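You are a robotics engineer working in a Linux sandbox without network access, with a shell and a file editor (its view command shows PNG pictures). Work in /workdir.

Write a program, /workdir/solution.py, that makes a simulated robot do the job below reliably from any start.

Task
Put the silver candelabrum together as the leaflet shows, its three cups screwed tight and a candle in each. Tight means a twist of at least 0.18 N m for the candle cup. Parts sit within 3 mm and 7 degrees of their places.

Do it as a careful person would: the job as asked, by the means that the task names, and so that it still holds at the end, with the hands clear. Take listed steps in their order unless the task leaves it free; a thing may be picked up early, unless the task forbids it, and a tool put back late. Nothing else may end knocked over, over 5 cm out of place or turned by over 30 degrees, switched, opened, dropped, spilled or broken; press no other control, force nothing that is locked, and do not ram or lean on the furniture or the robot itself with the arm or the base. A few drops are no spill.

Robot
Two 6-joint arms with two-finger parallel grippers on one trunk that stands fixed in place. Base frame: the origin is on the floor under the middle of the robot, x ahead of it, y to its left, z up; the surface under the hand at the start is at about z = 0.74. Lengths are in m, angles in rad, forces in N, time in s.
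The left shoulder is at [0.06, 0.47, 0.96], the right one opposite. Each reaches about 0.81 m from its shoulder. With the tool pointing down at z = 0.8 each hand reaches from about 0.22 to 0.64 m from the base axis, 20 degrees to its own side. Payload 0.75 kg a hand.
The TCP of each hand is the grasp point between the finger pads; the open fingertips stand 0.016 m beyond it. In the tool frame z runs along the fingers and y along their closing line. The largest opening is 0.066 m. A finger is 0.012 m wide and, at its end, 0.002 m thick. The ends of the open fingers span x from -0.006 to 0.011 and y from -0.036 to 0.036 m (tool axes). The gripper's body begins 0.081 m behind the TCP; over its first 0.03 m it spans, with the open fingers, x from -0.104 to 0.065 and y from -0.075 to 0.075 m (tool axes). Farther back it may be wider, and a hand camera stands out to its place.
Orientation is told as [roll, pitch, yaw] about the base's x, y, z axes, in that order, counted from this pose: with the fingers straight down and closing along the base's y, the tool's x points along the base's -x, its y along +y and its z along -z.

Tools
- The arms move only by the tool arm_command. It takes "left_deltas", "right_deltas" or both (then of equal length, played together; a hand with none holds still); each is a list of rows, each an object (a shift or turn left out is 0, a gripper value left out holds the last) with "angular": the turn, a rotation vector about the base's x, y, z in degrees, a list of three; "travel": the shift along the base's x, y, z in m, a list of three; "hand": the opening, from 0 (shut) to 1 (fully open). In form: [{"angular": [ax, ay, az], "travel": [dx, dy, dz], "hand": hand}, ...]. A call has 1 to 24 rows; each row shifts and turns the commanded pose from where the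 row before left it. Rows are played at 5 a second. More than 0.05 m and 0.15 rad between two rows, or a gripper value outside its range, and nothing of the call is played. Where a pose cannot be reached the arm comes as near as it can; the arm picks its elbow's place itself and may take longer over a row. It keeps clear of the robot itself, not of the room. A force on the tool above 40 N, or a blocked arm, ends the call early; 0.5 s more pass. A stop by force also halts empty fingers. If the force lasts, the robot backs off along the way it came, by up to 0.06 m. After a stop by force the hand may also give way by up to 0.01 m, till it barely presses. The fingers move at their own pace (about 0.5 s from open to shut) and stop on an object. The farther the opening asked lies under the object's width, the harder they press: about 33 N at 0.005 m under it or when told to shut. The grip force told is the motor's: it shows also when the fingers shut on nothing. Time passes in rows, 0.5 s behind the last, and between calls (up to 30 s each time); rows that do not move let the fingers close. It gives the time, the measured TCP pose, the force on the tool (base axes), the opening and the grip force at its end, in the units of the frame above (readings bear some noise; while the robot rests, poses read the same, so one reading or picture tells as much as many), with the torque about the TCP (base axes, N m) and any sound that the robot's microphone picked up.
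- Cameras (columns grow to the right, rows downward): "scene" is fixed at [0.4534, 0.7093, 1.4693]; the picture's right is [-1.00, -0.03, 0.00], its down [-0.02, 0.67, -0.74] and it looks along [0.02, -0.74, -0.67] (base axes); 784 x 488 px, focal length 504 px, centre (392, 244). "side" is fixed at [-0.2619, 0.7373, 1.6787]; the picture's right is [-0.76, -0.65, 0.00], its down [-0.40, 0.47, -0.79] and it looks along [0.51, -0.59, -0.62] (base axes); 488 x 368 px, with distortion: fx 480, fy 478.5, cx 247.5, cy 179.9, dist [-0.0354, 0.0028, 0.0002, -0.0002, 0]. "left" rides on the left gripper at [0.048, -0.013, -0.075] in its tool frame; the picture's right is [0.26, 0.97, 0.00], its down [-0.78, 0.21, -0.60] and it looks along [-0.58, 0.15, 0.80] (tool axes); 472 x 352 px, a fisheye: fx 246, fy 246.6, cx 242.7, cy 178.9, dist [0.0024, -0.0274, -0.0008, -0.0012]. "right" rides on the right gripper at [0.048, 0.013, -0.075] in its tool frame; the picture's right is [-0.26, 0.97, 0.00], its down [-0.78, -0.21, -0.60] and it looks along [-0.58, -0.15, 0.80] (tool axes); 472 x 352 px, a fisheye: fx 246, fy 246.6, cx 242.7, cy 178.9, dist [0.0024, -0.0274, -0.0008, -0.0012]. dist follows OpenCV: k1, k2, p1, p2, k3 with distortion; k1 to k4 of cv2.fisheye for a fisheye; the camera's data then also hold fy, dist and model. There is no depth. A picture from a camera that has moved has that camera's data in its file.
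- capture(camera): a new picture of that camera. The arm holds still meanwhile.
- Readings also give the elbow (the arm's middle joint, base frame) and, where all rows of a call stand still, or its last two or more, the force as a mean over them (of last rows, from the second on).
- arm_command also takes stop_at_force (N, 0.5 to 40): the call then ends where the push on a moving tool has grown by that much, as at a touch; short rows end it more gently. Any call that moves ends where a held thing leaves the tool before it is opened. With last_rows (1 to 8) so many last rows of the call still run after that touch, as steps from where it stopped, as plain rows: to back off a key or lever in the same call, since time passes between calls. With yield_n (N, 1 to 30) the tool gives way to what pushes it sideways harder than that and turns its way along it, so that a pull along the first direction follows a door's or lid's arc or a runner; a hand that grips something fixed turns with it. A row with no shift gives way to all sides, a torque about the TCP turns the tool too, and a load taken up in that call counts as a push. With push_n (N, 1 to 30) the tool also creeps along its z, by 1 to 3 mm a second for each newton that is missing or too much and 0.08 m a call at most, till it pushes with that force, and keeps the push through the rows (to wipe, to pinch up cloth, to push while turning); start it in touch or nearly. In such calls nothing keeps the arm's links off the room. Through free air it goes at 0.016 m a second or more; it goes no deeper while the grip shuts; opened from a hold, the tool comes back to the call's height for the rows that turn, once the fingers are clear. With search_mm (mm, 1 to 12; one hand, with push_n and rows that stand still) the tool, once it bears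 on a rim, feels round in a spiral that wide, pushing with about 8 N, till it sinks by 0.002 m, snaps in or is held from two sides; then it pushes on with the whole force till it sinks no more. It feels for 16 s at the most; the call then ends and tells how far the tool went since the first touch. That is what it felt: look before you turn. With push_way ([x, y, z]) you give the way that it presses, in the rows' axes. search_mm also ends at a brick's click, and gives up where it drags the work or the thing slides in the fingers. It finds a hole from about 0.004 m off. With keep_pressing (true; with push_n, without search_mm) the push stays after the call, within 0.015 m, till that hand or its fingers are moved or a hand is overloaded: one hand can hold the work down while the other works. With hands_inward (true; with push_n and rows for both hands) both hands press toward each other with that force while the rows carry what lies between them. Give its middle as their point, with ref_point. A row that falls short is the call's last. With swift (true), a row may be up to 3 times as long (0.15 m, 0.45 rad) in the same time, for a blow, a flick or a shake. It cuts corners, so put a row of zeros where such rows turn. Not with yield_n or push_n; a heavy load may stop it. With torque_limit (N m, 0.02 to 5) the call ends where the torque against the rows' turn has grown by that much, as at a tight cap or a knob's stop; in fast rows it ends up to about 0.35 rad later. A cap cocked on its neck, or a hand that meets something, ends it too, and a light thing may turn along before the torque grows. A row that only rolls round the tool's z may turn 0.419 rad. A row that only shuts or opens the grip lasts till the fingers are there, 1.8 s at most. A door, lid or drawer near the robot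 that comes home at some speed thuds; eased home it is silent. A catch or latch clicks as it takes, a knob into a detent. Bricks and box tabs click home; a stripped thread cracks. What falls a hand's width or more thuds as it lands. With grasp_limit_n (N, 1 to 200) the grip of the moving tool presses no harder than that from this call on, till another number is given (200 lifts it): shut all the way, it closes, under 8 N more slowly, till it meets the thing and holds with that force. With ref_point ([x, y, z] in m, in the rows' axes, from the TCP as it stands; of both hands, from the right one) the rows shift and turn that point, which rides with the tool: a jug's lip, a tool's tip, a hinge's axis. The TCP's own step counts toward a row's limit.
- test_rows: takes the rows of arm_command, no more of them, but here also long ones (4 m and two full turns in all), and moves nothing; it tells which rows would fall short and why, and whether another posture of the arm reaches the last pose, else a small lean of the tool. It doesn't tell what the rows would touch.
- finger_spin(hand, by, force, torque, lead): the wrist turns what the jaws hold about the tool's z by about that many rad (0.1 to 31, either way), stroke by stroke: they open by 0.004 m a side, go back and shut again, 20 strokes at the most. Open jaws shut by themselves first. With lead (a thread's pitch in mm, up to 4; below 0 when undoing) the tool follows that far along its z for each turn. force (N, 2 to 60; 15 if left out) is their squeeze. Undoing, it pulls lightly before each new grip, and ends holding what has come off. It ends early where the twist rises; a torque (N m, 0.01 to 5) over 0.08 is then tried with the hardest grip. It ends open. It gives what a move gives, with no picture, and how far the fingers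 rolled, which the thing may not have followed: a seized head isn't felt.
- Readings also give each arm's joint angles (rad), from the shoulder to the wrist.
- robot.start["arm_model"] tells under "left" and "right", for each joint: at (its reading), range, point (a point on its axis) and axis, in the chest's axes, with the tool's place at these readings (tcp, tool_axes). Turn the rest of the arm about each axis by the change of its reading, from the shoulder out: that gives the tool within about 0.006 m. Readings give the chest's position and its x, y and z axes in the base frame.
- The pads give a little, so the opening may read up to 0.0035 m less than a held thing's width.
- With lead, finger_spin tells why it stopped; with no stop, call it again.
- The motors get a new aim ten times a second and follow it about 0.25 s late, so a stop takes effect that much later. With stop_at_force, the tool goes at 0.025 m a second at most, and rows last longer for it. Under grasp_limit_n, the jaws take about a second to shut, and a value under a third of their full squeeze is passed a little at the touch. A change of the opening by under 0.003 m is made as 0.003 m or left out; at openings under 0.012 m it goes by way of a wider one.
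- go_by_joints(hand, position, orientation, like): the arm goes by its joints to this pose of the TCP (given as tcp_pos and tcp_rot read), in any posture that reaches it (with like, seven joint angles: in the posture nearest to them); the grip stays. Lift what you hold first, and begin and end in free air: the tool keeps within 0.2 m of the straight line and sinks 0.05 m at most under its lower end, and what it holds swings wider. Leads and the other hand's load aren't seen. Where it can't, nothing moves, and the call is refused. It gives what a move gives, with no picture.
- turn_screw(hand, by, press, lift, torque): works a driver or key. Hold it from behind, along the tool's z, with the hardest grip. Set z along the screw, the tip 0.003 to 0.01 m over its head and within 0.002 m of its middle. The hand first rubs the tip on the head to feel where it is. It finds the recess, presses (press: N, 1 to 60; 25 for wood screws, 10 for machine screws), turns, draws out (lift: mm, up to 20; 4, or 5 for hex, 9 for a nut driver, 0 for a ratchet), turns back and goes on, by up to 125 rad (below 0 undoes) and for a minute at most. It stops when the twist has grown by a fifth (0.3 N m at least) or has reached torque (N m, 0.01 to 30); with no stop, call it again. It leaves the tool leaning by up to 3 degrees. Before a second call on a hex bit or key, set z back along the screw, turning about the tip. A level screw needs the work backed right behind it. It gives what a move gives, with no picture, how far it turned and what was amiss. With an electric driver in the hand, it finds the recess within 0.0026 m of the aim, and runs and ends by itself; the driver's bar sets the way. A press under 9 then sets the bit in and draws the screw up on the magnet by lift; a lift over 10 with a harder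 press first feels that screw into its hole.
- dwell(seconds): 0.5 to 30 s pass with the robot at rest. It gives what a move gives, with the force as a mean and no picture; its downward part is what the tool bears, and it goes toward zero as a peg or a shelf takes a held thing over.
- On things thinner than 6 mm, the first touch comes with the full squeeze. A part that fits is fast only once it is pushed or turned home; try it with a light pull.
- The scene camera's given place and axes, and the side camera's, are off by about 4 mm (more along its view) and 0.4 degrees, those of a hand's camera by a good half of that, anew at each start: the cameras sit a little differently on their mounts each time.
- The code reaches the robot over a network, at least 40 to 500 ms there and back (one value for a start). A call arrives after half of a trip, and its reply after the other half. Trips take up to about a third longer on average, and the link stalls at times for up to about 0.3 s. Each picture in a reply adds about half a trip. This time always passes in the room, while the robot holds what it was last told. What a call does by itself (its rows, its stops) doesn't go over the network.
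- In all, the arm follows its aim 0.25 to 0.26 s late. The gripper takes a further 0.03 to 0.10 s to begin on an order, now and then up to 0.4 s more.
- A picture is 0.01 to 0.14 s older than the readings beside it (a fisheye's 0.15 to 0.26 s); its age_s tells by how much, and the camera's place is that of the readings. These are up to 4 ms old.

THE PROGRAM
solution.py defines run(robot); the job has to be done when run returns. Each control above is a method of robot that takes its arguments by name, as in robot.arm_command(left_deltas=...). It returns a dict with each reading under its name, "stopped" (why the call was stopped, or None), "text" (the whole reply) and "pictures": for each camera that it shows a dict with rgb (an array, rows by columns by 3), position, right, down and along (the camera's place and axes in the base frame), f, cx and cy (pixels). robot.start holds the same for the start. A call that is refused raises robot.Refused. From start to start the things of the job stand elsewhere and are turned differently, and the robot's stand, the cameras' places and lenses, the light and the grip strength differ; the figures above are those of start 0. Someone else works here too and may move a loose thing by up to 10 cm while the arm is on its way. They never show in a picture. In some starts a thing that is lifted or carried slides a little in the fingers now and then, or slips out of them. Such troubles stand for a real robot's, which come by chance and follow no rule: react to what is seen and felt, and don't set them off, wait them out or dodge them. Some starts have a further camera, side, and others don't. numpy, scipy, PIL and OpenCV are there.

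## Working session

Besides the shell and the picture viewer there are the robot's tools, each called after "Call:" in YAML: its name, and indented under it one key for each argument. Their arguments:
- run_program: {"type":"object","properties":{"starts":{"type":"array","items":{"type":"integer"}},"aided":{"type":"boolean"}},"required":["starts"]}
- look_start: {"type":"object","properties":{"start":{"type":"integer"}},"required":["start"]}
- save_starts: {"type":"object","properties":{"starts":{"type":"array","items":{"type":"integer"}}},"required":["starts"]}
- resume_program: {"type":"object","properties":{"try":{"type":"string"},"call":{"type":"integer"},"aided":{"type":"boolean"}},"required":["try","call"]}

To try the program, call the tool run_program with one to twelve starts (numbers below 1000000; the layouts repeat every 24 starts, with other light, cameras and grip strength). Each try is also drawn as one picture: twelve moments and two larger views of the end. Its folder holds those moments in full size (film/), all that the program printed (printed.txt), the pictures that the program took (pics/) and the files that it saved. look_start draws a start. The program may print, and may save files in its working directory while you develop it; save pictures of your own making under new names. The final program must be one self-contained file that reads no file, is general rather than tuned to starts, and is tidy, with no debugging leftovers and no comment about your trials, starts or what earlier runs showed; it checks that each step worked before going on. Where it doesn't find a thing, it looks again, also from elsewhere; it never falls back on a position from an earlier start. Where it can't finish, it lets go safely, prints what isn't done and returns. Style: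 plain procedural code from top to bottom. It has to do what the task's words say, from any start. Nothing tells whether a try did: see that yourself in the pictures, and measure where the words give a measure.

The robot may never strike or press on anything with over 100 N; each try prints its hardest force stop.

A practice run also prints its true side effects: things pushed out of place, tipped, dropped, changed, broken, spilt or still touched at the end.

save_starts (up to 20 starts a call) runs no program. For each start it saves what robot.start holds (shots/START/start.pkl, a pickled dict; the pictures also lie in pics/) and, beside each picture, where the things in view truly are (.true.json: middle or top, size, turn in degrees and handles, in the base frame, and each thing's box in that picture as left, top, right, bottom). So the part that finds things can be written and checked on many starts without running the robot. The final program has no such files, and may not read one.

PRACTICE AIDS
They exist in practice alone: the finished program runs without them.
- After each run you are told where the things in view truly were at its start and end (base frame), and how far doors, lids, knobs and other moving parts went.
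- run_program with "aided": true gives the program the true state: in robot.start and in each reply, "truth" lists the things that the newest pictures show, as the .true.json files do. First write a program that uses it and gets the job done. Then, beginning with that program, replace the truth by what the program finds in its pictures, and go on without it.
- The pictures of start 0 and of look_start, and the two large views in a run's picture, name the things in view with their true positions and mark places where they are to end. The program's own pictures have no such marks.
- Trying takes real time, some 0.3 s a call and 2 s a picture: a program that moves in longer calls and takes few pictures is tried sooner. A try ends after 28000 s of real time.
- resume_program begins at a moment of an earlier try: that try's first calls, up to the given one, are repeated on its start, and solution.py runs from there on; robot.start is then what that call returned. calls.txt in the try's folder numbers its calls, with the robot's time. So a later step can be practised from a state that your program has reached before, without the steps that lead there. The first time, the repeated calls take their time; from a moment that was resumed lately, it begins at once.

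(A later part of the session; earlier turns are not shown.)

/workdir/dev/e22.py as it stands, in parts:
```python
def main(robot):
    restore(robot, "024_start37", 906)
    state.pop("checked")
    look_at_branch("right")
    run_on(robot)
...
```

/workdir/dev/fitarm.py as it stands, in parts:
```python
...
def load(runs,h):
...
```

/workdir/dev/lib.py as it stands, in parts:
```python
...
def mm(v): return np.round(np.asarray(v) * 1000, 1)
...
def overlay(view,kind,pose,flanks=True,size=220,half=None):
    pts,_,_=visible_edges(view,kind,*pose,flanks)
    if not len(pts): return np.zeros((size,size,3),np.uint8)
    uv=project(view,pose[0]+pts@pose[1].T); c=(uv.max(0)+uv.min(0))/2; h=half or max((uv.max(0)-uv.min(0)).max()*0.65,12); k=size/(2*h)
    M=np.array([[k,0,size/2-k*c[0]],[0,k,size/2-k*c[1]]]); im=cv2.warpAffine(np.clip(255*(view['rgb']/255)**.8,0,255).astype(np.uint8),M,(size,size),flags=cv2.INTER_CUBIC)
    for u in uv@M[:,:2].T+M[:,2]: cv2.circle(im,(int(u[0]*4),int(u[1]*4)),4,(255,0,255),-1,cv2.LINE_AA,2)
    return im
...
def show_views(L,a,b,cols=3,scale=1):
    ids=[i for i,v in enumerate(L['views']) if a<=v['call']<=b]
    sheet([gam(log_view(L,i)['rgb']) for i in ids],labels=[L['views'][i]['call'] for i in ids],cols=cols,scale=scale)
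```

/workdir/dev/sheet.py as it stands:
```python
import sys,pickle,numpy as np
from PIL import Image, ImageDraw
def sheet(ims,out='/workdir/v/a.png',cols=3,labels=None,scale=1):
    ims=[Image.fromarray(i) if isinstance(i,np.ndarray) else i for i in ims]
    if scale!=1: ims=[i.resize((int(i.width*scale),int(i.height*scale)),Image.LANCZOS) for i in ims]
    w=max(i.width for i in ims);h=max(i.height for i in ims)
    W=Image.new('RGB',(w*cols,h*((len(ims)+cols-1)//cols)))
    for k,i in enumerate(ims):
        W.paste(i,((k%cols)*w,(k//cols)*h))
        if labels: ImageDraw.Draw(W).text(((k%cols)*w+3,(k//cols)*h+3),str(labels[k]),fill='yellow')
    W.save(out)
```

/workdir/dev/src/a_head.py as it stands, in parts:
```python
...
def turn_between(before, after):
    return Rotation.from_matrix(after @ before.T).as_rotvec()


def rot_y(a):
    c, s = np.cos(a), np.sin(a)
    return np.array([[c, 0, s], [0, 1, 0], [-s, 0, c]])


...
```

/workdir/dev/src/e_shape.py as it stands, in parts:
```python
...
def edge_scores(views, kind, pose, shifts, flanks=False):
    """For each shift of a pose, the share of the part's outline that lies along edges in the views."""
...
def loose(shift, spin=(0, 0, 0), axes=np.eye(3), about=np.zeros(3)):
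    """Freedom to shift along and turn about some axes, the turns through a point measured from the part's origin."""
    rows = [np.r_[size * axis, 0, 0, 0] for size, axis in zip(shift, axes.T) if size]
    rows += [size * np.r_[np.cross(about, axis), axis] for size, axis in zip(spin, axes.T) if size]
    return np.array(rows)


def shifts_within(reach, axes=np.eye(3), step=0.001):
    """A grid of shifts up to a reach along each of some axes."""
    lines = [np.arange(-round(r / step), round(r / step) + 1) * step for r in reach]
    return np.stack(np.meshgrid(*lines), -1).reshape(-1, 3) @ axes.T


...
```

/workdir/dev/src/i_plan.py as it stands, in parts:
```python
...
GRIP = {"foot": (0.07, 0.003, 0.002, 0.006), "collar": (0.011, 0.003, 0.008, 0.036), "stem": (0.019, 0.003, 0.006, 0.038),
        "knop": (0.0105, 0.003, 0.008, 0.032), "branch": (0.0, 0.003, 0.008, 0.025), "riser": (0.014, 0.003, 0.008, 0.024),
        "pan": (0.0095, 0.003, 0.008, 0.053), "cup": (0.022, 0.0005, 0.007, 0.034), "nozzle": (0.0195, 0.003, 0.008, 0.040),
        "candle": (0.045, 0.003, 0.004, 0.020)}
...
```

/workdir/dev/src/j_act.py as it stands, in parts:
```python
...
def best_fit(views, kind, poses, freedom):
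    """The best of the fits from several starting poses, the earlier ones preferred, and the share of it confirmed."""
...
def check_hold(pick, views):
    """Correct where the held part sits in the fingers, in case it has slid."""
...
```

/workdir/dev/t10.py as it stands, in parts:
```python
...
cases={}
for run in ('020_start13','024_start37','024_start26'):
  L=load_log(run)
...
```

```bash
cd /workdir; grep -m2 found runs/025_start30/out.txt | fold -w 250; ls runs/025_start30 runs/025_start30/film; cat dev/lib.py | head -80
```

```text
 146.1   76 found [('collar', [393.0, 546.1], 1.0, 0.84), ('knop', [439.0, 254.9], 1.0, 0.86), ('riser', [306.5, 395.9], 1.0, 0.86), ('cup', [686.3, -122.1], 1.0, 0.82), ('cup', [688.3, -255.1], 1.0, 0.79), ('foot', [444.8, 83.9], 1.0, 0.65), ('candl
e', [535.6, -62.3], 1.0, 0.81), ('candle', [579.3, 147.2], 1.0, 0.8), ('nozzle', [429.4, -244.4], 1.0, 0.8), ('nozzle', [473.7, -48.0], 1.0, 0.8), ('candle', [676.4, -203.7], 1.0, 0.81), ('stem', [329.1, 270.1], 1.0, 0.63), ('nozzle', [306.1, 152.2],
 1.0, 0.69), ('cup', [299.5, -214.0], 1.0, 0.66), ('pan', [344.5, -341.1], 1.0, 0.47), ('pan', [588.8, 22.9], 1.0, 0.47), ('pan', [537.1, -353.7], 1.0, 0.42), ('branch', [529.8, 402.9], 0.87, 0.45)]
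 724.6  358 found [('cup', [398.8, 70.0], 1.0, 0.84), ('riser', [306.1, 396.2], 1.0, 0.85), ('cup', [519.2, -438.7], 1.0, 0.71), ('candle', [582.0, 136.6], 0.0, 0.72), ('nozzle', [473.9, -48.2], 1.0, 0.81), ('candle', [676.2, -203.6], 1.0, 0.8), ('ca
ndle', [535.6, -62.5], 1.0, 0.78), ('nozzle', [306.4, 152.2], 1.0, 0.73), ('nozzle', [429.5, -244.3], 1.0, 0.77), ('cup', [299.4, -213.8], 1.0, 0.65), ('pan', [344.2, -341.1], 1.0, 0.47), ('pan', [589.2, 22.4], 1.0, 0.46), ('foot', [362.9, -61.1], 1.
0, 0.51), ('pan', [537.1, -353.6], 1.0, 0.4), ('branch', [341.5, -133.7], -0.05, 0.37)]
runs/025_start30:
calls.txt
film
film.png
log.pkl
out.txt
pics
printed.txt
solution.py

runs/025_start30/film:
00_0s.png
01_53s.png
02_106s.png
03_182s.png
04_294s.png
05_469s.png
06_722s.png
07_943s.png
08_1161s.png
09_1359s.png
10_1676s.png
11_1980s.png
import sys,pickle,json,glob
sys.path.insert(0,'/workdir/dev')
for f in ('a_head','b_kin','c_move','d_see','e_shape','f_survey','g_find','h_room','i_plan','j_act','k_main'): exec(open(f'/workdir/dev/src/{f}.py').read())
import vis
from sheet import sheet
np.set_printoptions(precision=4, suppress=True, linewidth=200)
CAL=pickle.load(open('/workdir/dev/cal.pkl','rb'))
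def truecam(l,s):
    c=vis.camera(l['pic']); h=l['cam']
    if h in ARMS:
        state['reply']=l['r']; q=read_joints(h); c['o'],c['R']=true_camera(h,q,CAL[s,h]); c['q']=q
    return c
def ortho(c,o,u,v,nu,nv,res):
    a,b=np.meshgrid((np.arange(nu)-nu/2+.5)*res,(nv/2-.5-np.arange(nv))*res)
    P=o+a[...,None]*u+b[...,None]*v
    return np.clip(vis.sample(c['img'],vis.project(c,P)),0,255).astype(np.uint8)
def grid(im,res,step=0.01):
    im=im.copy(); nv,nu=im.shape[:2]; k=step/res
    for i in range(-40,41):
        for j in range(-40,41):
            x,y=int(round(nu/2+i*k)),int(round(nv/2+j*k))
            if 0<=x<nu and 0<=y<nv: cv2.circle(im,(x,y),2 if i%5==0 and j%5==0 else 1,(255,0,255) if i and j else (0,255,255),-1)
    return im
def note(*a): print(*a)
def mm(v): return np.round(np.asarray(v) * 1000, 1)
def view_of(l):
    state['reply']=l['r']; return make_view(l['cam'],l['pic'])
def use_cal(s): state['error']={h:CAL[s,h].copy() for h in ARMS}
def overlay(view,kind,pose,flanks=True,size=220,half=None):
    pts,_,_=visible_edges(view,kind,*pose,flanks)
    if not len(pts): return np.zeros((size,size,3),np.uint8)
    uv=project(view,pose[0]+pts@pose[1].T); c=(uv.max(0)+uv.min(0))/2; h=half or max((uv.max(0)-uv.min(0)).max()*0.65,12); k=size/(2*h)
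    M=np.array([[k,0,size/2-k*c[0]],[0,k,size/2-k*c[1]]]); im=cv2.warpAffine(np.clip(255*(view['rgb']/255)**.8,0,255).astype(np.uint8),M,(size,size),flags=cv2.INTER_CUBIC)
    for u in uv@M[:,:2].T+M[:,2]: cv2.circle(im,(int(u[0]*4),int(u[1]*4)),4,(255,0,255),-1,cv2.LINE_AA,2)
    return im
def load_survey(run,cal=None):
    L=pickle.load(open(f'/workdir/runs/{run}/log.pkl','rb')); state['mat']={}
    state['error']=cal or {h:np.zeros(17) for h in ARMS}
    V=[view_of(l) for l in L if l['cam'] in ARMS][:32]
    for h in ARMS: learn_mat(h,[v for v in V if v['arm']==h])
    T={}
    for l in L[:33]:
        for t in l['truth'] or []: T.setdefault((t['name'],tuple(t['centre'])),t)
    return V,list(T.values())
def kind_of(t): return [k for k in list(SECTION)+['branch'] if k in t['name'].split()[-1]][0] if t['name'].split()[-1] in list(SECTION)+['branch'] else None
CAL2=pickle.load(open('/workdir/dev/cal2.pkl','rb'))
def cal_survey(s): return load_survey(f'012_start{s}',{h:CAL2[s,h].copy() for h in ARMS})
def top(a): return np.ascontiguousarray(a[::-1,::-1])
def load_log(run):
    L=pickle.load(open(f'/workdir/runs/{run}/log.pkl','rb')); state.update(L.get('state',{})); return L
def log_view(L,i,rec=None):
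    v=L['views'][i]; view=dict(v,rgb=cv2.imdecode(v['png'],1).astype(np.float32))
    view['origin'],view['axes']=true_camera(v['arm'],v['q']); view['clear']=clear_of_fingers(view,v['width'])
    if rec: view['origin'],view['axes']=rec[1],rec[2]; view['clear']=np.unpackbits(rec[3]).reshape(352,472).astype(np.float32)
    return view
def gam(a): return np.clip(255*(np.asarray(a)/255)**.8,0,255).astype(np.uint8)
def fit_views(L,f): return [log_view(L,r[0],r) for r in f['views']]
def show_fits(L,a,b,size=300):
    ims=[];names=[]
    for f in L['fits']:
        if a<=f['call']<=b:
            for v in fit_views(L,f): ims.append(overlay(v,f['kind'],f['pose'],size=size)); names.append('%d %s %s %.2f'%(f['call'],f['who'][0][:8],f['kind'],f['share']))
    return ims,names
def show_views(L,a,b,cols=3,scale=1):
    ids=[i for i,v in enumerate(L['views']) if a<=v['call']<=b]
    sheet([gam(log_view(L,i)['rgb']) for i in ids],labels=[L['views'][i]['call'] for i in ids],cols=cols,scale=scale)
```

```bash
cd /workdir; cat > /tmp/a.py <<'E'
exec(open('/workdir/dev/lib.py').read())
L=load_log('025_start30')
show_views(L,252,286,cols=3)
E
python3 /tmp/a.py; sed -n '/take branch/,/MISHAP/p' runs/025_start30/out.txt | head -30; cat runs/025_start30/printed.txt
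```

```text
 521.9  251 take branch [529.8 402.9 761.9] left ('flanks', -160, 30) 3.6
 527.0  253    there [ 0.2 -0.6 -0.7] 0.39
 534.6  258    down [-0.3 -0.4  3.8]
 536.0  259    gripped 0.0278 33.1
 550.6  266    hold [1.5 0.  2.5] 6.6 0.15
 550.6  266    sight (-3, 3) rod [ 0.6 -0.3 -0.3] 0.34
 560.2  274    down [-1.8 -1.8  1.5]
 562.8  275    feel 0.0 [-0.8 -2.7 -3.6]
 564.9  276    slid 37.1 31.7 [ 1.2 -1.7]
 567.1  277    slid 25.4 17.1 [ 2.1 -2.8]
 569.2  278    slid 18.9 5.4 [ 3.6 -4.4]
 571.5  279    slid 14.8 -0.0 [ 3.  -5.4]
 582.8  285    heading [120.   97.6] 0.12
 582.8  285 MISHAP Traceback (most recent call last):
 837.2  394 take branch [ 341.5 -133.7  752.7] right ('faces', -90, -20, 90) 1.7
 855.0  398    there [-0.4 -0.1  0.3] 0.33
 860.0  401    down [ 0.2 -0.  -0.3]
 861.4  402    gripped 0.0178 33.1
 880.4  410    hold [-1.2  0.1 -0.4] -0.4 0.14
 880.4  410    sight (-3, 3) rod [-0.7  0.1  0.5] 0.31
 885.2  413    down [ 0.2 -0.1  0.2]
 887.7  414    feel 0.0 [ 1.1  1.  -6.3]
 889.7  415    slid 38.0 31.9 [0.4 1.2]
 911.0  423    heading [120.  116.6] 0.47
 911.0  423 CKPT cpu 114
 911.0  423 take riser [306.1 396.2 740.1] left ('full', 35) 0.8
 924.2  427    there [ 0.3 -1.  -0.1] 0.67
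 929.0  430    down [ 0.1  0.7 -0.7]
 930.4  431    gripped 0.0197 32.7
 950.6  439    hold [-0.7  0.2 -0.7] 0.6 0.78
Starting over: the branch isn't to be seen on its seat
Starting over: a candle is missing or out of reach
Starting over: a candle is missing or out of reach
CRASH
```

View /workdir/v/a.png

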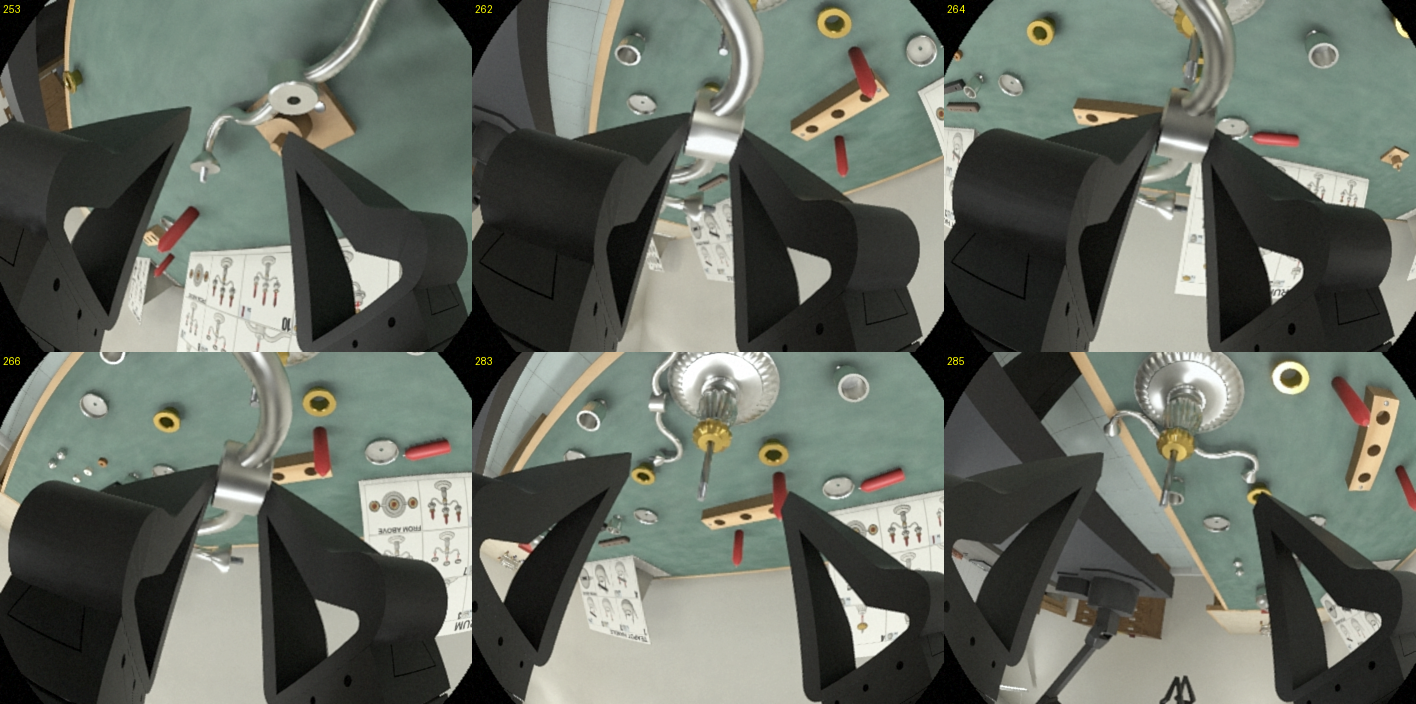

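```bash
cd /workdir; cat > /tmp/a.py <<'E'
exec(open('/workdir/dev/lib.py').read())
L=load_log('025_start30')
ims=[];names=[]
for f in L['fits']:
    if 252<=f['call']<=266 and f['kind']=='branch':
        for v in fit_views(L,f):
            ims.append(overlay(v,f['kind'],f['start'],size=450,half=130)); names.append('start')
            ims.append(overlay(v,f['kind'],f['pose'],size=450,half=130)); names.append('%d %s %s %.2f'%(f['call'],f['who'][0][:8],f['kind'],f['share']))
sheet(ims,labels=names,cols=4)
E
python3 /tmp/a.py; sed -n 250,268p runs/025_start30/calls.txt | cut -c1-200
```

```text
250 519.8 s capture
251 521.9 s arm_command
252 527.0 s arm_command
253 527.2 s capture
254 528.8 s arm_command
255 530.4 s arm_command
256 532.2 s arm_command
257 533.4 s arm_command
258 534.6 s arm_command
259 536.0 s arm_command
260 538.0 s arm_command
261 543.1 s arm_command
262 543.4 s capture
263 547.6 s arm_command
264 547.9 s capture
265 550.6 s arm_command
266 551.0 s capture
267 552.3 s arm_command
268 553.9 s arm_command
```

View /workdir/v/a.png

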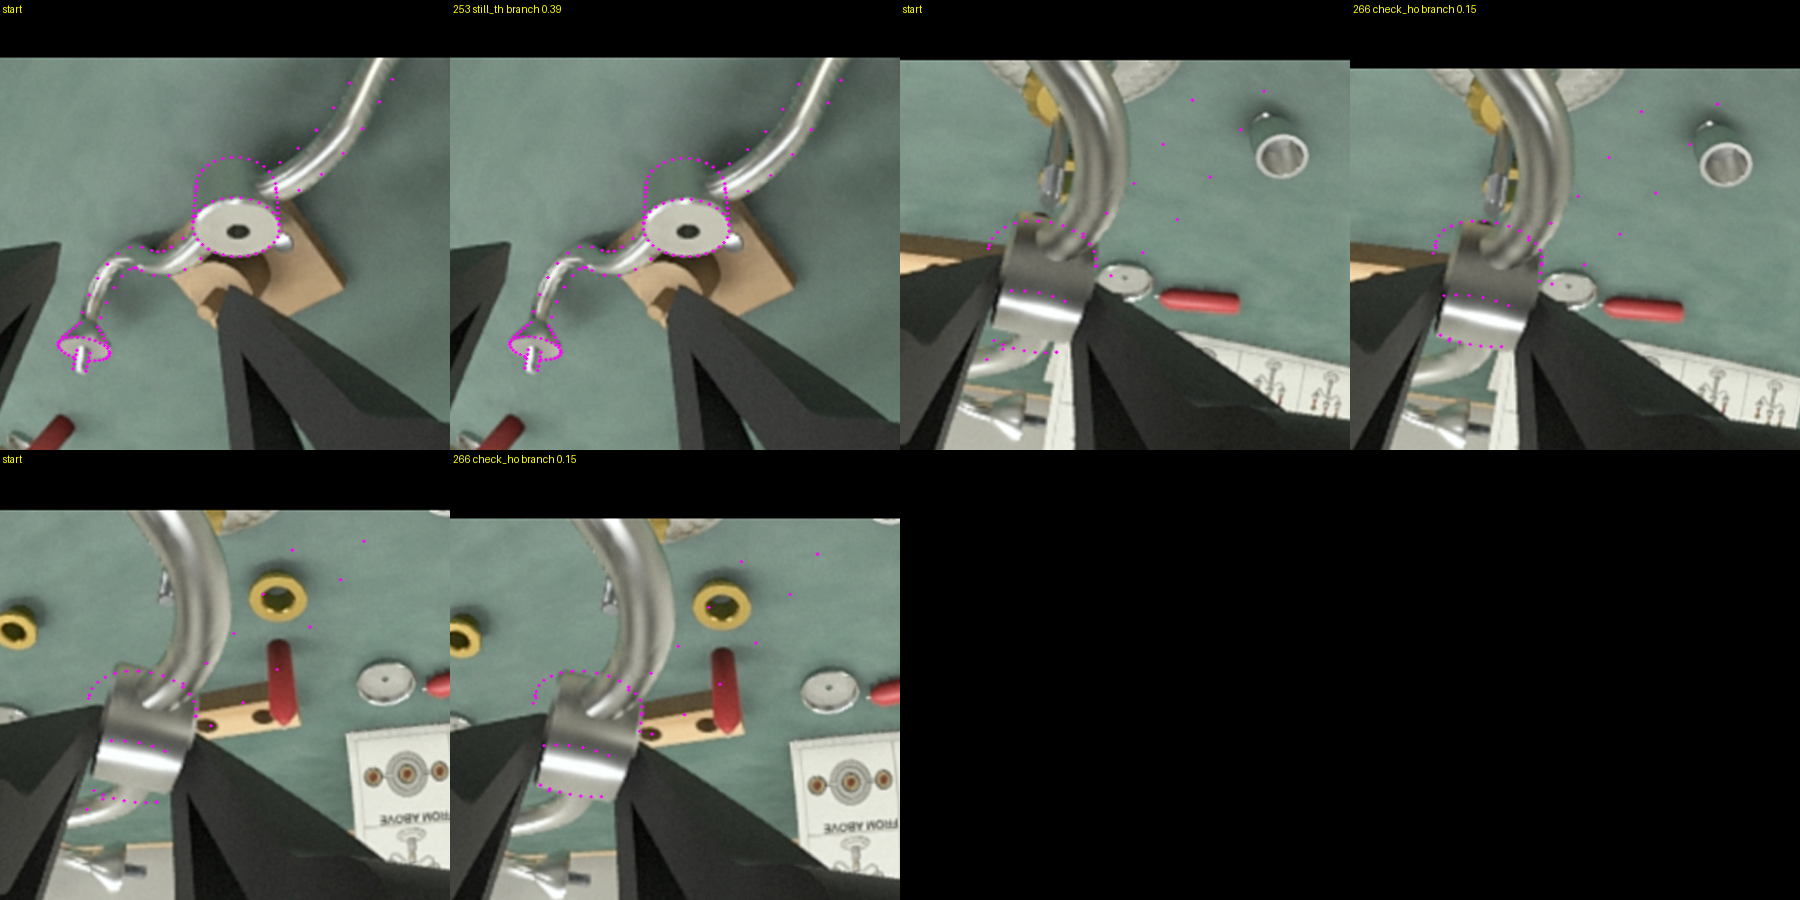

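```bash
cd /workdir; ls shots | tr '\n' ' '; python3 - <<'E'
import json,glob
for s in range(24):
    fs=glob.glob(f'shots/{s}/pics/*scene*.true.json')
    T=json.load(open(fs[0]))
    T=T if isinstance(T,list) else T.get('things',T)
    out=[]
    for t in T:
        if 'branch' in t['name'] or 'peg' in t['name'] or 'stand' in t['name']: out.append({k:t[k] for k in t if k in('name','centre','middle','turn','size','turn_deg','rpy')})
    print(s,out)
E
```

```text
0 1 10 11 12 13 14 15 16 17 18 19 2 20 21 22 23 3 4 5 6 7 8 9 0 [{'name': 'silver branch', 'centre': [0.533, 0.323, 0.753], 'size': [0.224, 0.025, 0.051]}]
1 [{'name': 'silver branch', 'centre': [0.566, 0.329, 0.753], 'size': [0.224, 0.025, 0.051]}]
2 [{'name': 'silver branch', 'centre': [0.487, 0.28, 0.754], 'size': [0.224, 0.025, 0.051]}]
3 [{'name': 'silver branch', 'centre': [0.589, 0.224, 0.753], 'size': [0.224, 0.025, 0.051]}]
4 [{'name': 'silver branch', 'centre': [0.49, 0.276, 0.753], 'size': [0.224, 0.025, 0.051]}]
5 [{'name': 'silver branch', 'centre': [0.52, 0.319, 0.753], 'size': [0.224, 0.025, 0.051]}]
6 [{'name': 'silver branch', 'centre': [0.53, 0.404, 0.762], 'size': [0.224, 0.025, 0.051]}]
7 [{'name': 'silver branch', 'centre': [0.668, 0.282, 0.753], 'size': [0.224, 0.025, 0.051]}]
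8 [{'name': 'silver branch', 'centre': [0.596, 0.34, 0.753], 'size': [0.224, 0.025, 0.051]}]
9 [{'name': 'silver branch', 'centre': [0.51, 0.423, 0.753], 'size': [0.224, 0.025, 0.051]}]
10 [{'name': 'silver branch', 'centre': [0.597, 0.3, 0.753], 'size': [0.224, 0.025, 0.051]}]
11 [{'name': 'silver branch', 'centre': [0.542, 0.268, 0.753], 'size': [0.224, 0.025, 0.051]}]
12 [{'name': 'silver branch', 'centre': [0.558, 0.266, 0.753], 'size': [0.224, 0.025, 0.051]}]
13 [{'name': 'silver branch', 'centre': [0.423, 0.055, 0.753], 'size': [0.224, 0.025, 0.051]}]
14 [{'name': 'silver branch', 'centre': [0.602, 0.355, 0.753], 'size': [0.224, 0.025, 0.051]}]
15 [{'name': 'silver branch', 'centre': [0.623, 0.365, 0.753], 'size': [0.224, 0.025, 0.051]}]
16 [{'name': 'silver branch', 'centre': [0.624, 0.322, 0.753], 'size': [0.224, 0.025, 0.051]}]
17 [{'name': 'silver branch', 'centre': [0.546, 0.296, 0.753], 'size': [0.224, 0.025, 0.051]}]
18 [{'name': 'silver branch', 'centre': [0.586, 0.315, 0.753], 'size': [0.224, 0.025, 0.051]}]
19 [{'name': 'silver branch', 'centre': [0.356, 0.328, 0.753], 'size': [0.224, 0.025, 0.051]}]
20 [{'name': 'silver branch', 'centre': [0.617, 0.258, 0.753], 'size': [0.224, 0.025, 0.051]}]
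21 [{'name': 'silver branch', 'centre': [0.573, 0.441, 0.753], 'size': [0.224, 0.025, 0.051]}]
22 [{'name': 'silver branch', 'centre': [0.505, 0.109, 0.753], 'size': [0.224, 0.025, 0.051]}]
23 [{'name': 'silver branch', 'centre': [0.469, 0.401, 0.753], 'size': [0.224, 0.025, 0.051]}]
```

```bash
cd /workdir; cat > /tmp/a.py <<'E'
exec(open('/workdir/dev/lib.py').read())
ims=[];names=[]
for run in ('025_start30','025_start50'):
  L=load_log(run)
  for f in L['fits']:
    if f['kind']=='branch' and f['who'][0]=='check_hold' and not (run=='025_start30' and f['call']<300):
        for v in fit_views(L,f):
            ims.append(overlay(v,f['kind'],f['pose'],size=450,half=130)); names.append('%d %s %s %.2f'%(f['call'],f['who'][0][:8],f['kind'],f['share']))
sheet(ims,labels=names,cols=4)
E
python3 /tmp/a.py; grep -A12 "take branch" runs/025_start50/out.txt | cut -c1-150
```

```text
 445.9  212 take branch [485.4 278.5 753.8] left ('faces', -90, 20, 90) 0.7
 450.3  214    there [0.3 0.1 0.2] 0.38
 455.3  217    down [-0.   0.4 -0.7]
 456.7  218    gripped 0.018 24.3
 478.4  227    hold [-0.1  0.6  2.3] 0.0 0.28
 478.4  227    sight (-1, 4) rod [-0.1 -1.4  0.7] 0.53
 487.4  234    down [-0.3  0.3 -1.6]
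 489.8  235    feel 0.0 [-0.2  0.6 -9.6]
 492.0  236    slid 26.0 26.6 [ 1.2 -0. ]
 493.6  237    slid 15.3 14.5 [1.  0.2]
 514.7  245    heading [-45.  -43.7] 0.48
 514.7  245 CKPT cpu 64
 514.7  245 take riser [ 458.2 -188.8  739.9] right ('full', 45) 1.5
```

View /workdir/v/a.png

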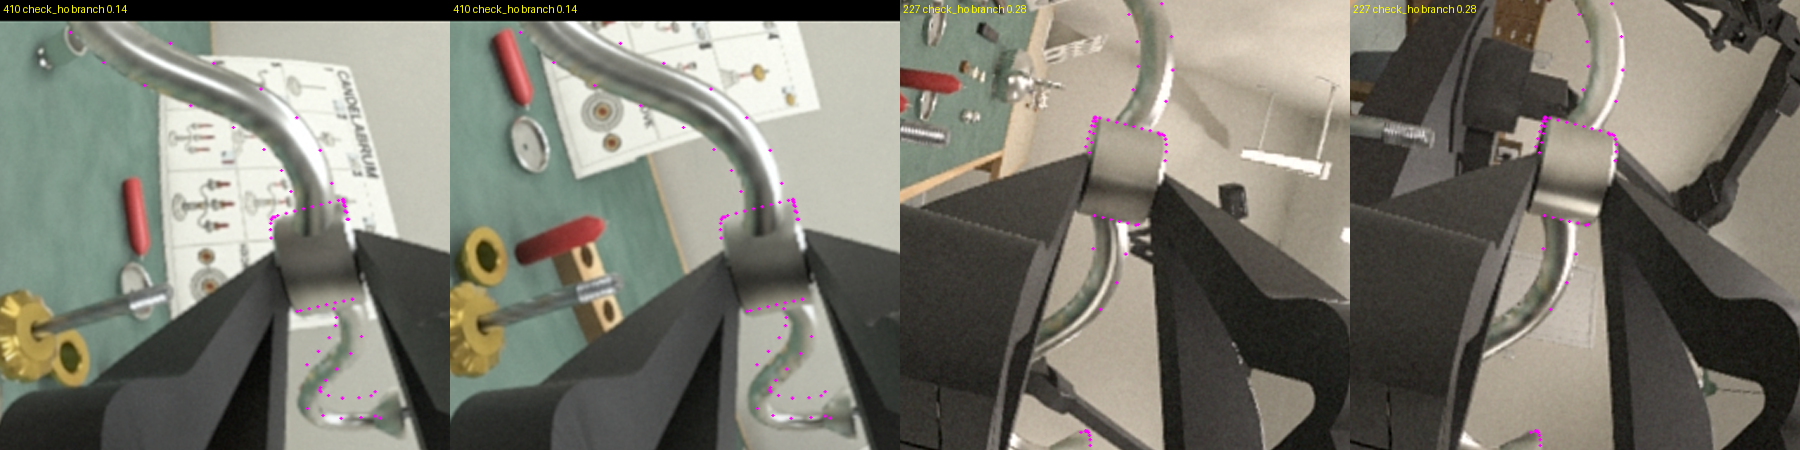

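```bash
cd /workdir; cat dev/ed.py; cat > /tmp/a.py <<'E'
exec(open('/workdir/dev/lib.py').read())
import time
def keep(*a): pass
def new_hold(local, kind, held):
    pinch = GRIP[kind][0] * held["axes"][:, 2]
    shifts, starts = shifts_within([0.008, 0, 0.008]), []
    for tilt in np.arange(-10, 11) * 0.06:
        p, axes = held["p"] + pinch - rot_y(tilt) @ pinch, rot_y(tilt) @ held["axes"]
        scores = edge_scores(local, kind, (p, axes), shifts) - 8 * np.linalg.norm(shifts, axis=1) - 0.15 * abs(tilt)
        starts.append((scores.max(), p + shifts[scores.argmax()], axes))
    poses = [(held["p"], held["axes"])] + [s[1:] for s in sorted(starts, key=lambda s: -s[0])[:4]]
    return best_fit(local, kind, poses, loose([0.001, 0.0003, 0.001], [0, 0.02, 0], about=pinch))
for run in ('024_start26','024_start37','025_start30','025_start50'):
  L=load_log(run)
  for f in L['fits']:
    if f['who'][0]=='check_hold':
        held=dict(p=f['start'][0],axes=f['start'][1]); t=time.time()
        (p,a),s=new_hold(fit_views(L,f),f['kind'],held)
        pin=lambda p,a: p+GRIP[f['kind']][0]*a[:,2]
        d=lambda p,a: '%s %5.1f'%(mm(pin(p,a)-pin(*f['start'])),np.degrees(turn_between(held['axes'],a)[1]))
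        print(run[-2:],f['call'],f['kind'],'old',d(*f['pose']),'%.2f'%f['share'],'| new',d(p,a),'%.2f'%s,'%.1fs'%(time.time()-t),'***' if np.linalg.norm(p-f['pose'][0])>0.0008 else '')
E
python3 /tmp/a.py
```

```text
import re
def sub(f,a,b,n=1):
    p=f'/workdir/dev/src/{f}.py'; s=open(p).read(); assert s.count(a)>=1,(f,a); assert n!=1 or s.count(a)==1,(f,a,s.count(a)); open(p,'w').write(s.replace(a,b))
def subfun(f,name,b):
    p=f'/workdir/dev/src/{f}.py'; s=open(p).read()
    i=s.index('def %s('%name); j=re.search(r'\n\n\n|\Z',s[i:]).start()+i
    if not b.strip(): open(p,'w').write(s[:i]+s[j+3:]); return
    open(p,'w').write(s[:i]+b.strip('\n')+(s[j:] if j<len(s) else '\n'))
26 88 pan old [ 0.5 -0.   1.1]  -6.2 0.57 | new [ 1.   0.4 -1.3]  -0.4 0.56 0.2s ***
37 89 cup old [ 0.   0.2 -0.6]  -0.5 0.67 | new [ 0.   0.2 -0.6]  -0.5 0.67 0.1s 
37 108 collar old [-0.7  0.4 -0.6]   0.6 0.71 | new [-0.5  0.4 -0.9]  -0.2 0.77 0.2s 
37 139 stem old [ 0.2  0.2 -0.3]  -0.2 0.53 | new [ 0.2  0.2 -0.3]  -0.2 0.53 0.1s 
37 166 knop old [-0.2  0.4 -0.4]   0.4 0.76 | new [-0.2  0.4 -0.5]   0.2 0.80 0.1s 
37 197 branch old [-1.2  0.2 -0.8]   0.1 0.33 | new [-1.2  0.2 -0.8]   0.1 0.33 0.3s 
37 229 riser old [-0.1  0.2 -0.3]   0.6 0.69 | new [-0.   0.2 -0.4]  -0.0 0.72 0.1s 
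37 258 pan old [ 0.1  0.2 -0.1]  -0.8 0.52 | new [0.1 0.2 0.3]  -0.5 0.48 0.3s 
37 287 pan old [ 0.3  0.2 -0.2]  -0.9 0.52 | new [ 0.2  0.2 -0.1]  -0.9 0.50 0.3s 
37 312 pan old [0.7 0.2 0.3]   0.1 0.39 | new [0.6 0.2 0.4]   0.3 0.48 0.3s 
37 335 cup old [-0.4 -0.1  0.1]   0.5 0.45 | new [-0.4 -0.1  0.1]   0.5 0.45 0.2s 
37 424 cup old [-1.  -0.2  2. ]   0.4 0.33 | new [ 1.  -0.  -0.1]   3.3 0.33 0.2s ***
37 429 cup old [ 0.1 -0.1 -0.9]  -0.8 0.46 | new [ 0.1 -0.1 -0.9]  -0.8 0.46 0.1s 
37 520 cup old [-1.3 -0.1  2. ]   0.5 0.37 | new [-1.1 -0.   1.3]   0.3 0.36 0.2s 
37 809 cup old [0.2 0.3 0.3]   0.7 0.45 | new [0.2 0.3 0.3]   0.7 0.45 0.2s 
37 920 nozzle old [-0.3  0.1 -0.5]   0.3 0.51 | new [-0.3  0.1 -0.4]   0.4 0.55 0.2s 
37 944 nozzle old [0.2 0.  0.2]   0.4 0.60 | new [0.2 0.1 0.3]   0.6 0.64 0.2s 
30 113 cup old [-0.4  0.1 -0.3]   0.0 0.59 | new [-0.4  0.1 -0.3]   0.0 0.59 0.1s 
30 132 cup old [0.7 0.1 0.7]   0.2 0.60 | new [0.7 0.1 0.7]   0.2 0.60 0.1s 
30 159 collar old [-0.1  0.2 -0.1]   0.2 0.78 | new [-0.1  0.2 -0.1]   0.2 0.78 0.2s 
30 198 stem old [ 0.3  0.2 -0.1]   0.1 0.47 | new [1.1 0.  3.1]  10.9 0.51 0.1s ***
30 233 knop old [0.1 0.5 0.9]   0.2 0.86 | new [0.6 0.4 0.1]   0.4 0.84 0.1s ***
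30 266 branch old [1.5 0.  2.5]   6.6 0.15 | new [ 1.5 -0.   0.9]  11.2 0.20 0.3s ***
30 369 cup old [-0.3  0.3 -0. ]  -0.1 0.82 | new [-0.3  0.3 -0. ]  -0.1 0.82 0.1s 
30 388 cup old [ 0.2 -0.   0.2]  -0.2 0.55 | new [ 0.2 -0.   0.2]  -0.2 0.55 0.1s 
30 410 branch old [-1.2  0.1 -0.4]  -0.4 0.14 | new [-3.   0.2 -1.1]  -0.0 0.23 0.3s ***
30 439 riser old [-0.8  0.2 -0.7]   0.6 0.78 | new [-0.8  0.2 -0.7]   0.6 0.78 0.1s 
30 470 pan old [ 0.6  0.3 -0.2]  -0.5 0.52 | new [ 0.6  0.3 -0.2]  -0.5 0.52 0.3s 
30 496 pan old [-0.9  0.2  0.1]   2.4 0.37 | new [-0.9  0.2  0.1]   2.4 0.37 0.3s 
30 524 pan old [-0.4  0.4  0.1]   0.3 0.54 | new [-0.4  0.4  0.1]   0.3 0.54 0.3s 
30 547 cup old [-1.3  0.1  1.4]  -0.3 0.51 | new [-0.6  0.2  0.5]   0.5 0.49 0.2s ***
30 676 cup old [-0.6  0.  -0.1]   0.7 0.49 | new [-0.6  0.  -0.1]   0.7 0.49 0.2s 
30 755 cup old [-0.1  0.1  0.1]   0.3 0.43 | new [-0.1  0.1  0.1]   0.3 0.43 0.2s 
30 841 nozzle old [-0.7  0.   0.2]   2.9 0.39 | new [-5.1  0.1  6.1]  -1.8 0.51 0.2s ***
30 865 nozzle old [-0.5  0.4 -0.3]   0.7 0.61 | new [-0.5  0.4 -0.3]   0.7 0.61 0.2s 
30 895 nozzle old [-0.4  0.2  0.6]   2.1 0.53 | new [-0.   0.3 -0.1]   3.1 0.57 0.2s ***
30 921 candle old [-0.6  0.4  1.1]  -0.7 0.53 | new [-1.   0.3  0.9]  -0.1 0.54 0.2s 
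50 87 pan old [-0.   0.3 -0.1]  -0.5 0.51 | new [-0.   0.3 -0.1]  -0.5 0.51 0.2s 
50 118 cup old [-0.2  0.1 -0.1]  -0.1 0.83 | new [-0.2  0.1 -0.1]  -0.1 0.83 0.1s 
50 140 collar old [0.4 0.1 0.2]  -0.2 0.68 | new [0.4 0.1 0.2]  -0.2 0.68 0.2s 
50 169 stem old [ 0.3  0.1 -0.2]  -0.1 0.43 | new [ 1.2 -0.   2.3]  10.2 0.56 0.1s ***
50 199 knop old [ 0.4  0.5 -0.7]   0.3 0.70 | new [ 0.4  0.5 -0.7]   0.3 0.70 0.1s 
50 227 branch old [-0.1  0.6  2.3]   0.0 0.28 | new [0.4 0.5 1.5]  -0.2 0.30 0.3s ***
50 262 riser old [-0.9  0.  -0.6]  -0.0 0.64 | new [-3.  0.  6.]  10.1 0.66 0.1s ***
50 291 pan old [ 1.   0.2 -0.3]  -0.6 0.56 | new [ 1.   0.2 -0.3]  -0.6 0.56 0.3s 
50 315 pan old [-0.5  0.3 -0.1]   0.1 0.57 | new [-0.5  0.3 -0.1]   0.1 0.57 0.3s 
50 342 pan old [ 0.3  0.3 -0.2]  -0.4 0.49 | new [ 0.3  0.3 -0.2]  -0.4 0.49 0.3s 
50 368 cup old [-0.6 -0.2 -1.4]  -0.6 0.47 | new [-0.6 -0.2 -1.4]  -0.6 0.47 0.2s 
50 509 cup old [-0.3  0.   0.5]   0.6 0.42 | new [-0.3  0.   0.5]   0.6 0.42 0.2s 
50 907 cup old [-0.8 -0.1  2.5]   0.5 0.49 | new [-1.1 -0.1  2.8]   0.2 0.49 0.2s 
50 983 nozzle old [ 0.1  0.2 -0.6]  -0.5 0.35 | new [ 0.1  0.2 -0.6]  -0.5 0.35 0.2s 
50 1008 nozzle old [-1.   0.1 -0.6]   0.2 0.72 | new [-1.   0.1 -0.6]   0.2 0.72 0.2s 
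50 1034 nozzle old [ 0.7  0.7 -0.1]   1.0 0.55 | new [ 0.7  0.7 -0.1]   1.0 0.55 0.2s 
50 1062 candle old [0.9 0.1 4.9]  -0.3 0.65 | new [0.8 0.1 4.5]  -0.1 0.66 0.2s 
50 1093 candle old [-0.6  0.3 -0. ]  -0.3 0.64 | new [-0.6  0.3 -0. ]  -0.3 0.64 0.2s 
50 1120 candle old [-1.1 -0.1 -0.3]  -0.7 0.60 | new [-3.3 -0.2  0. ]   3.1 0.62 0.2s ***
```

```bash
cd /workdir; cat >> /tmp/a.py <<'E'
E
sed -i 's/^for run in.*/ims=[];names=[]\nfor run,call in (("025_start50",169),("025_start50",262),("025_start30",841),("025_start30",410),("025_start50",907),("024_start37",424)):/; s/if f\[.who.\]\[0\]==.check_hold.:/if f["who"][0]=="check_hold" and f["call"]==call:/' /tmp/a.py; cat >> /tmp/a.py <<'E'
        v=fit_views(L,f)[-1]
        ims+= [overlay(v,f['kind'],f['pose'],size=400,flanks=False,half=70 if f['kind']!='branch' else 130),overlay(v,f['kind'],(p,a),size=400,flanks=False,half=70 if f['kind']!='branch' else 130)]; names+=['old %s'%f['kind'],'new']
sheet(ims,labels=names,cols=4)
E
python3 /tmp/a.py
```

```text
50 169 stem old [ 0.3  0.1 -0.2]  -0.1 0.43 | new [ 1.2 -0.   2.3]  10.2 0.56 0.1s ***
50 262 riser old [-0.9  0.  -0.6]  -0.0 0.64 | new [-3.  0.  6.]  10.1 0.66 0.1s ***
30 841 nozzle old [-0.7  0.   0.2]   2.9 0.39 | new [-5.1  0.1  6.1]  -1.8 0.51 0.2s ***
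30 410 branch old [-1.2  0.1 -0.4]  -0.4 0.14 | new [-3.   0.2 -1.1]  -0.0 0.23 0.3s ***
50 907 cup old [-0.8 -0.1  2.5]   0.5 0.49 | new [-1.1 -0.1  2.8]   0.2 0.49 0.2s 
37 424 cup old [-1.  -0.2  2. ]   0.4 0.33 | new [ 1.  -0.  -0.1]   3.3 0.33 0.2s ***
```

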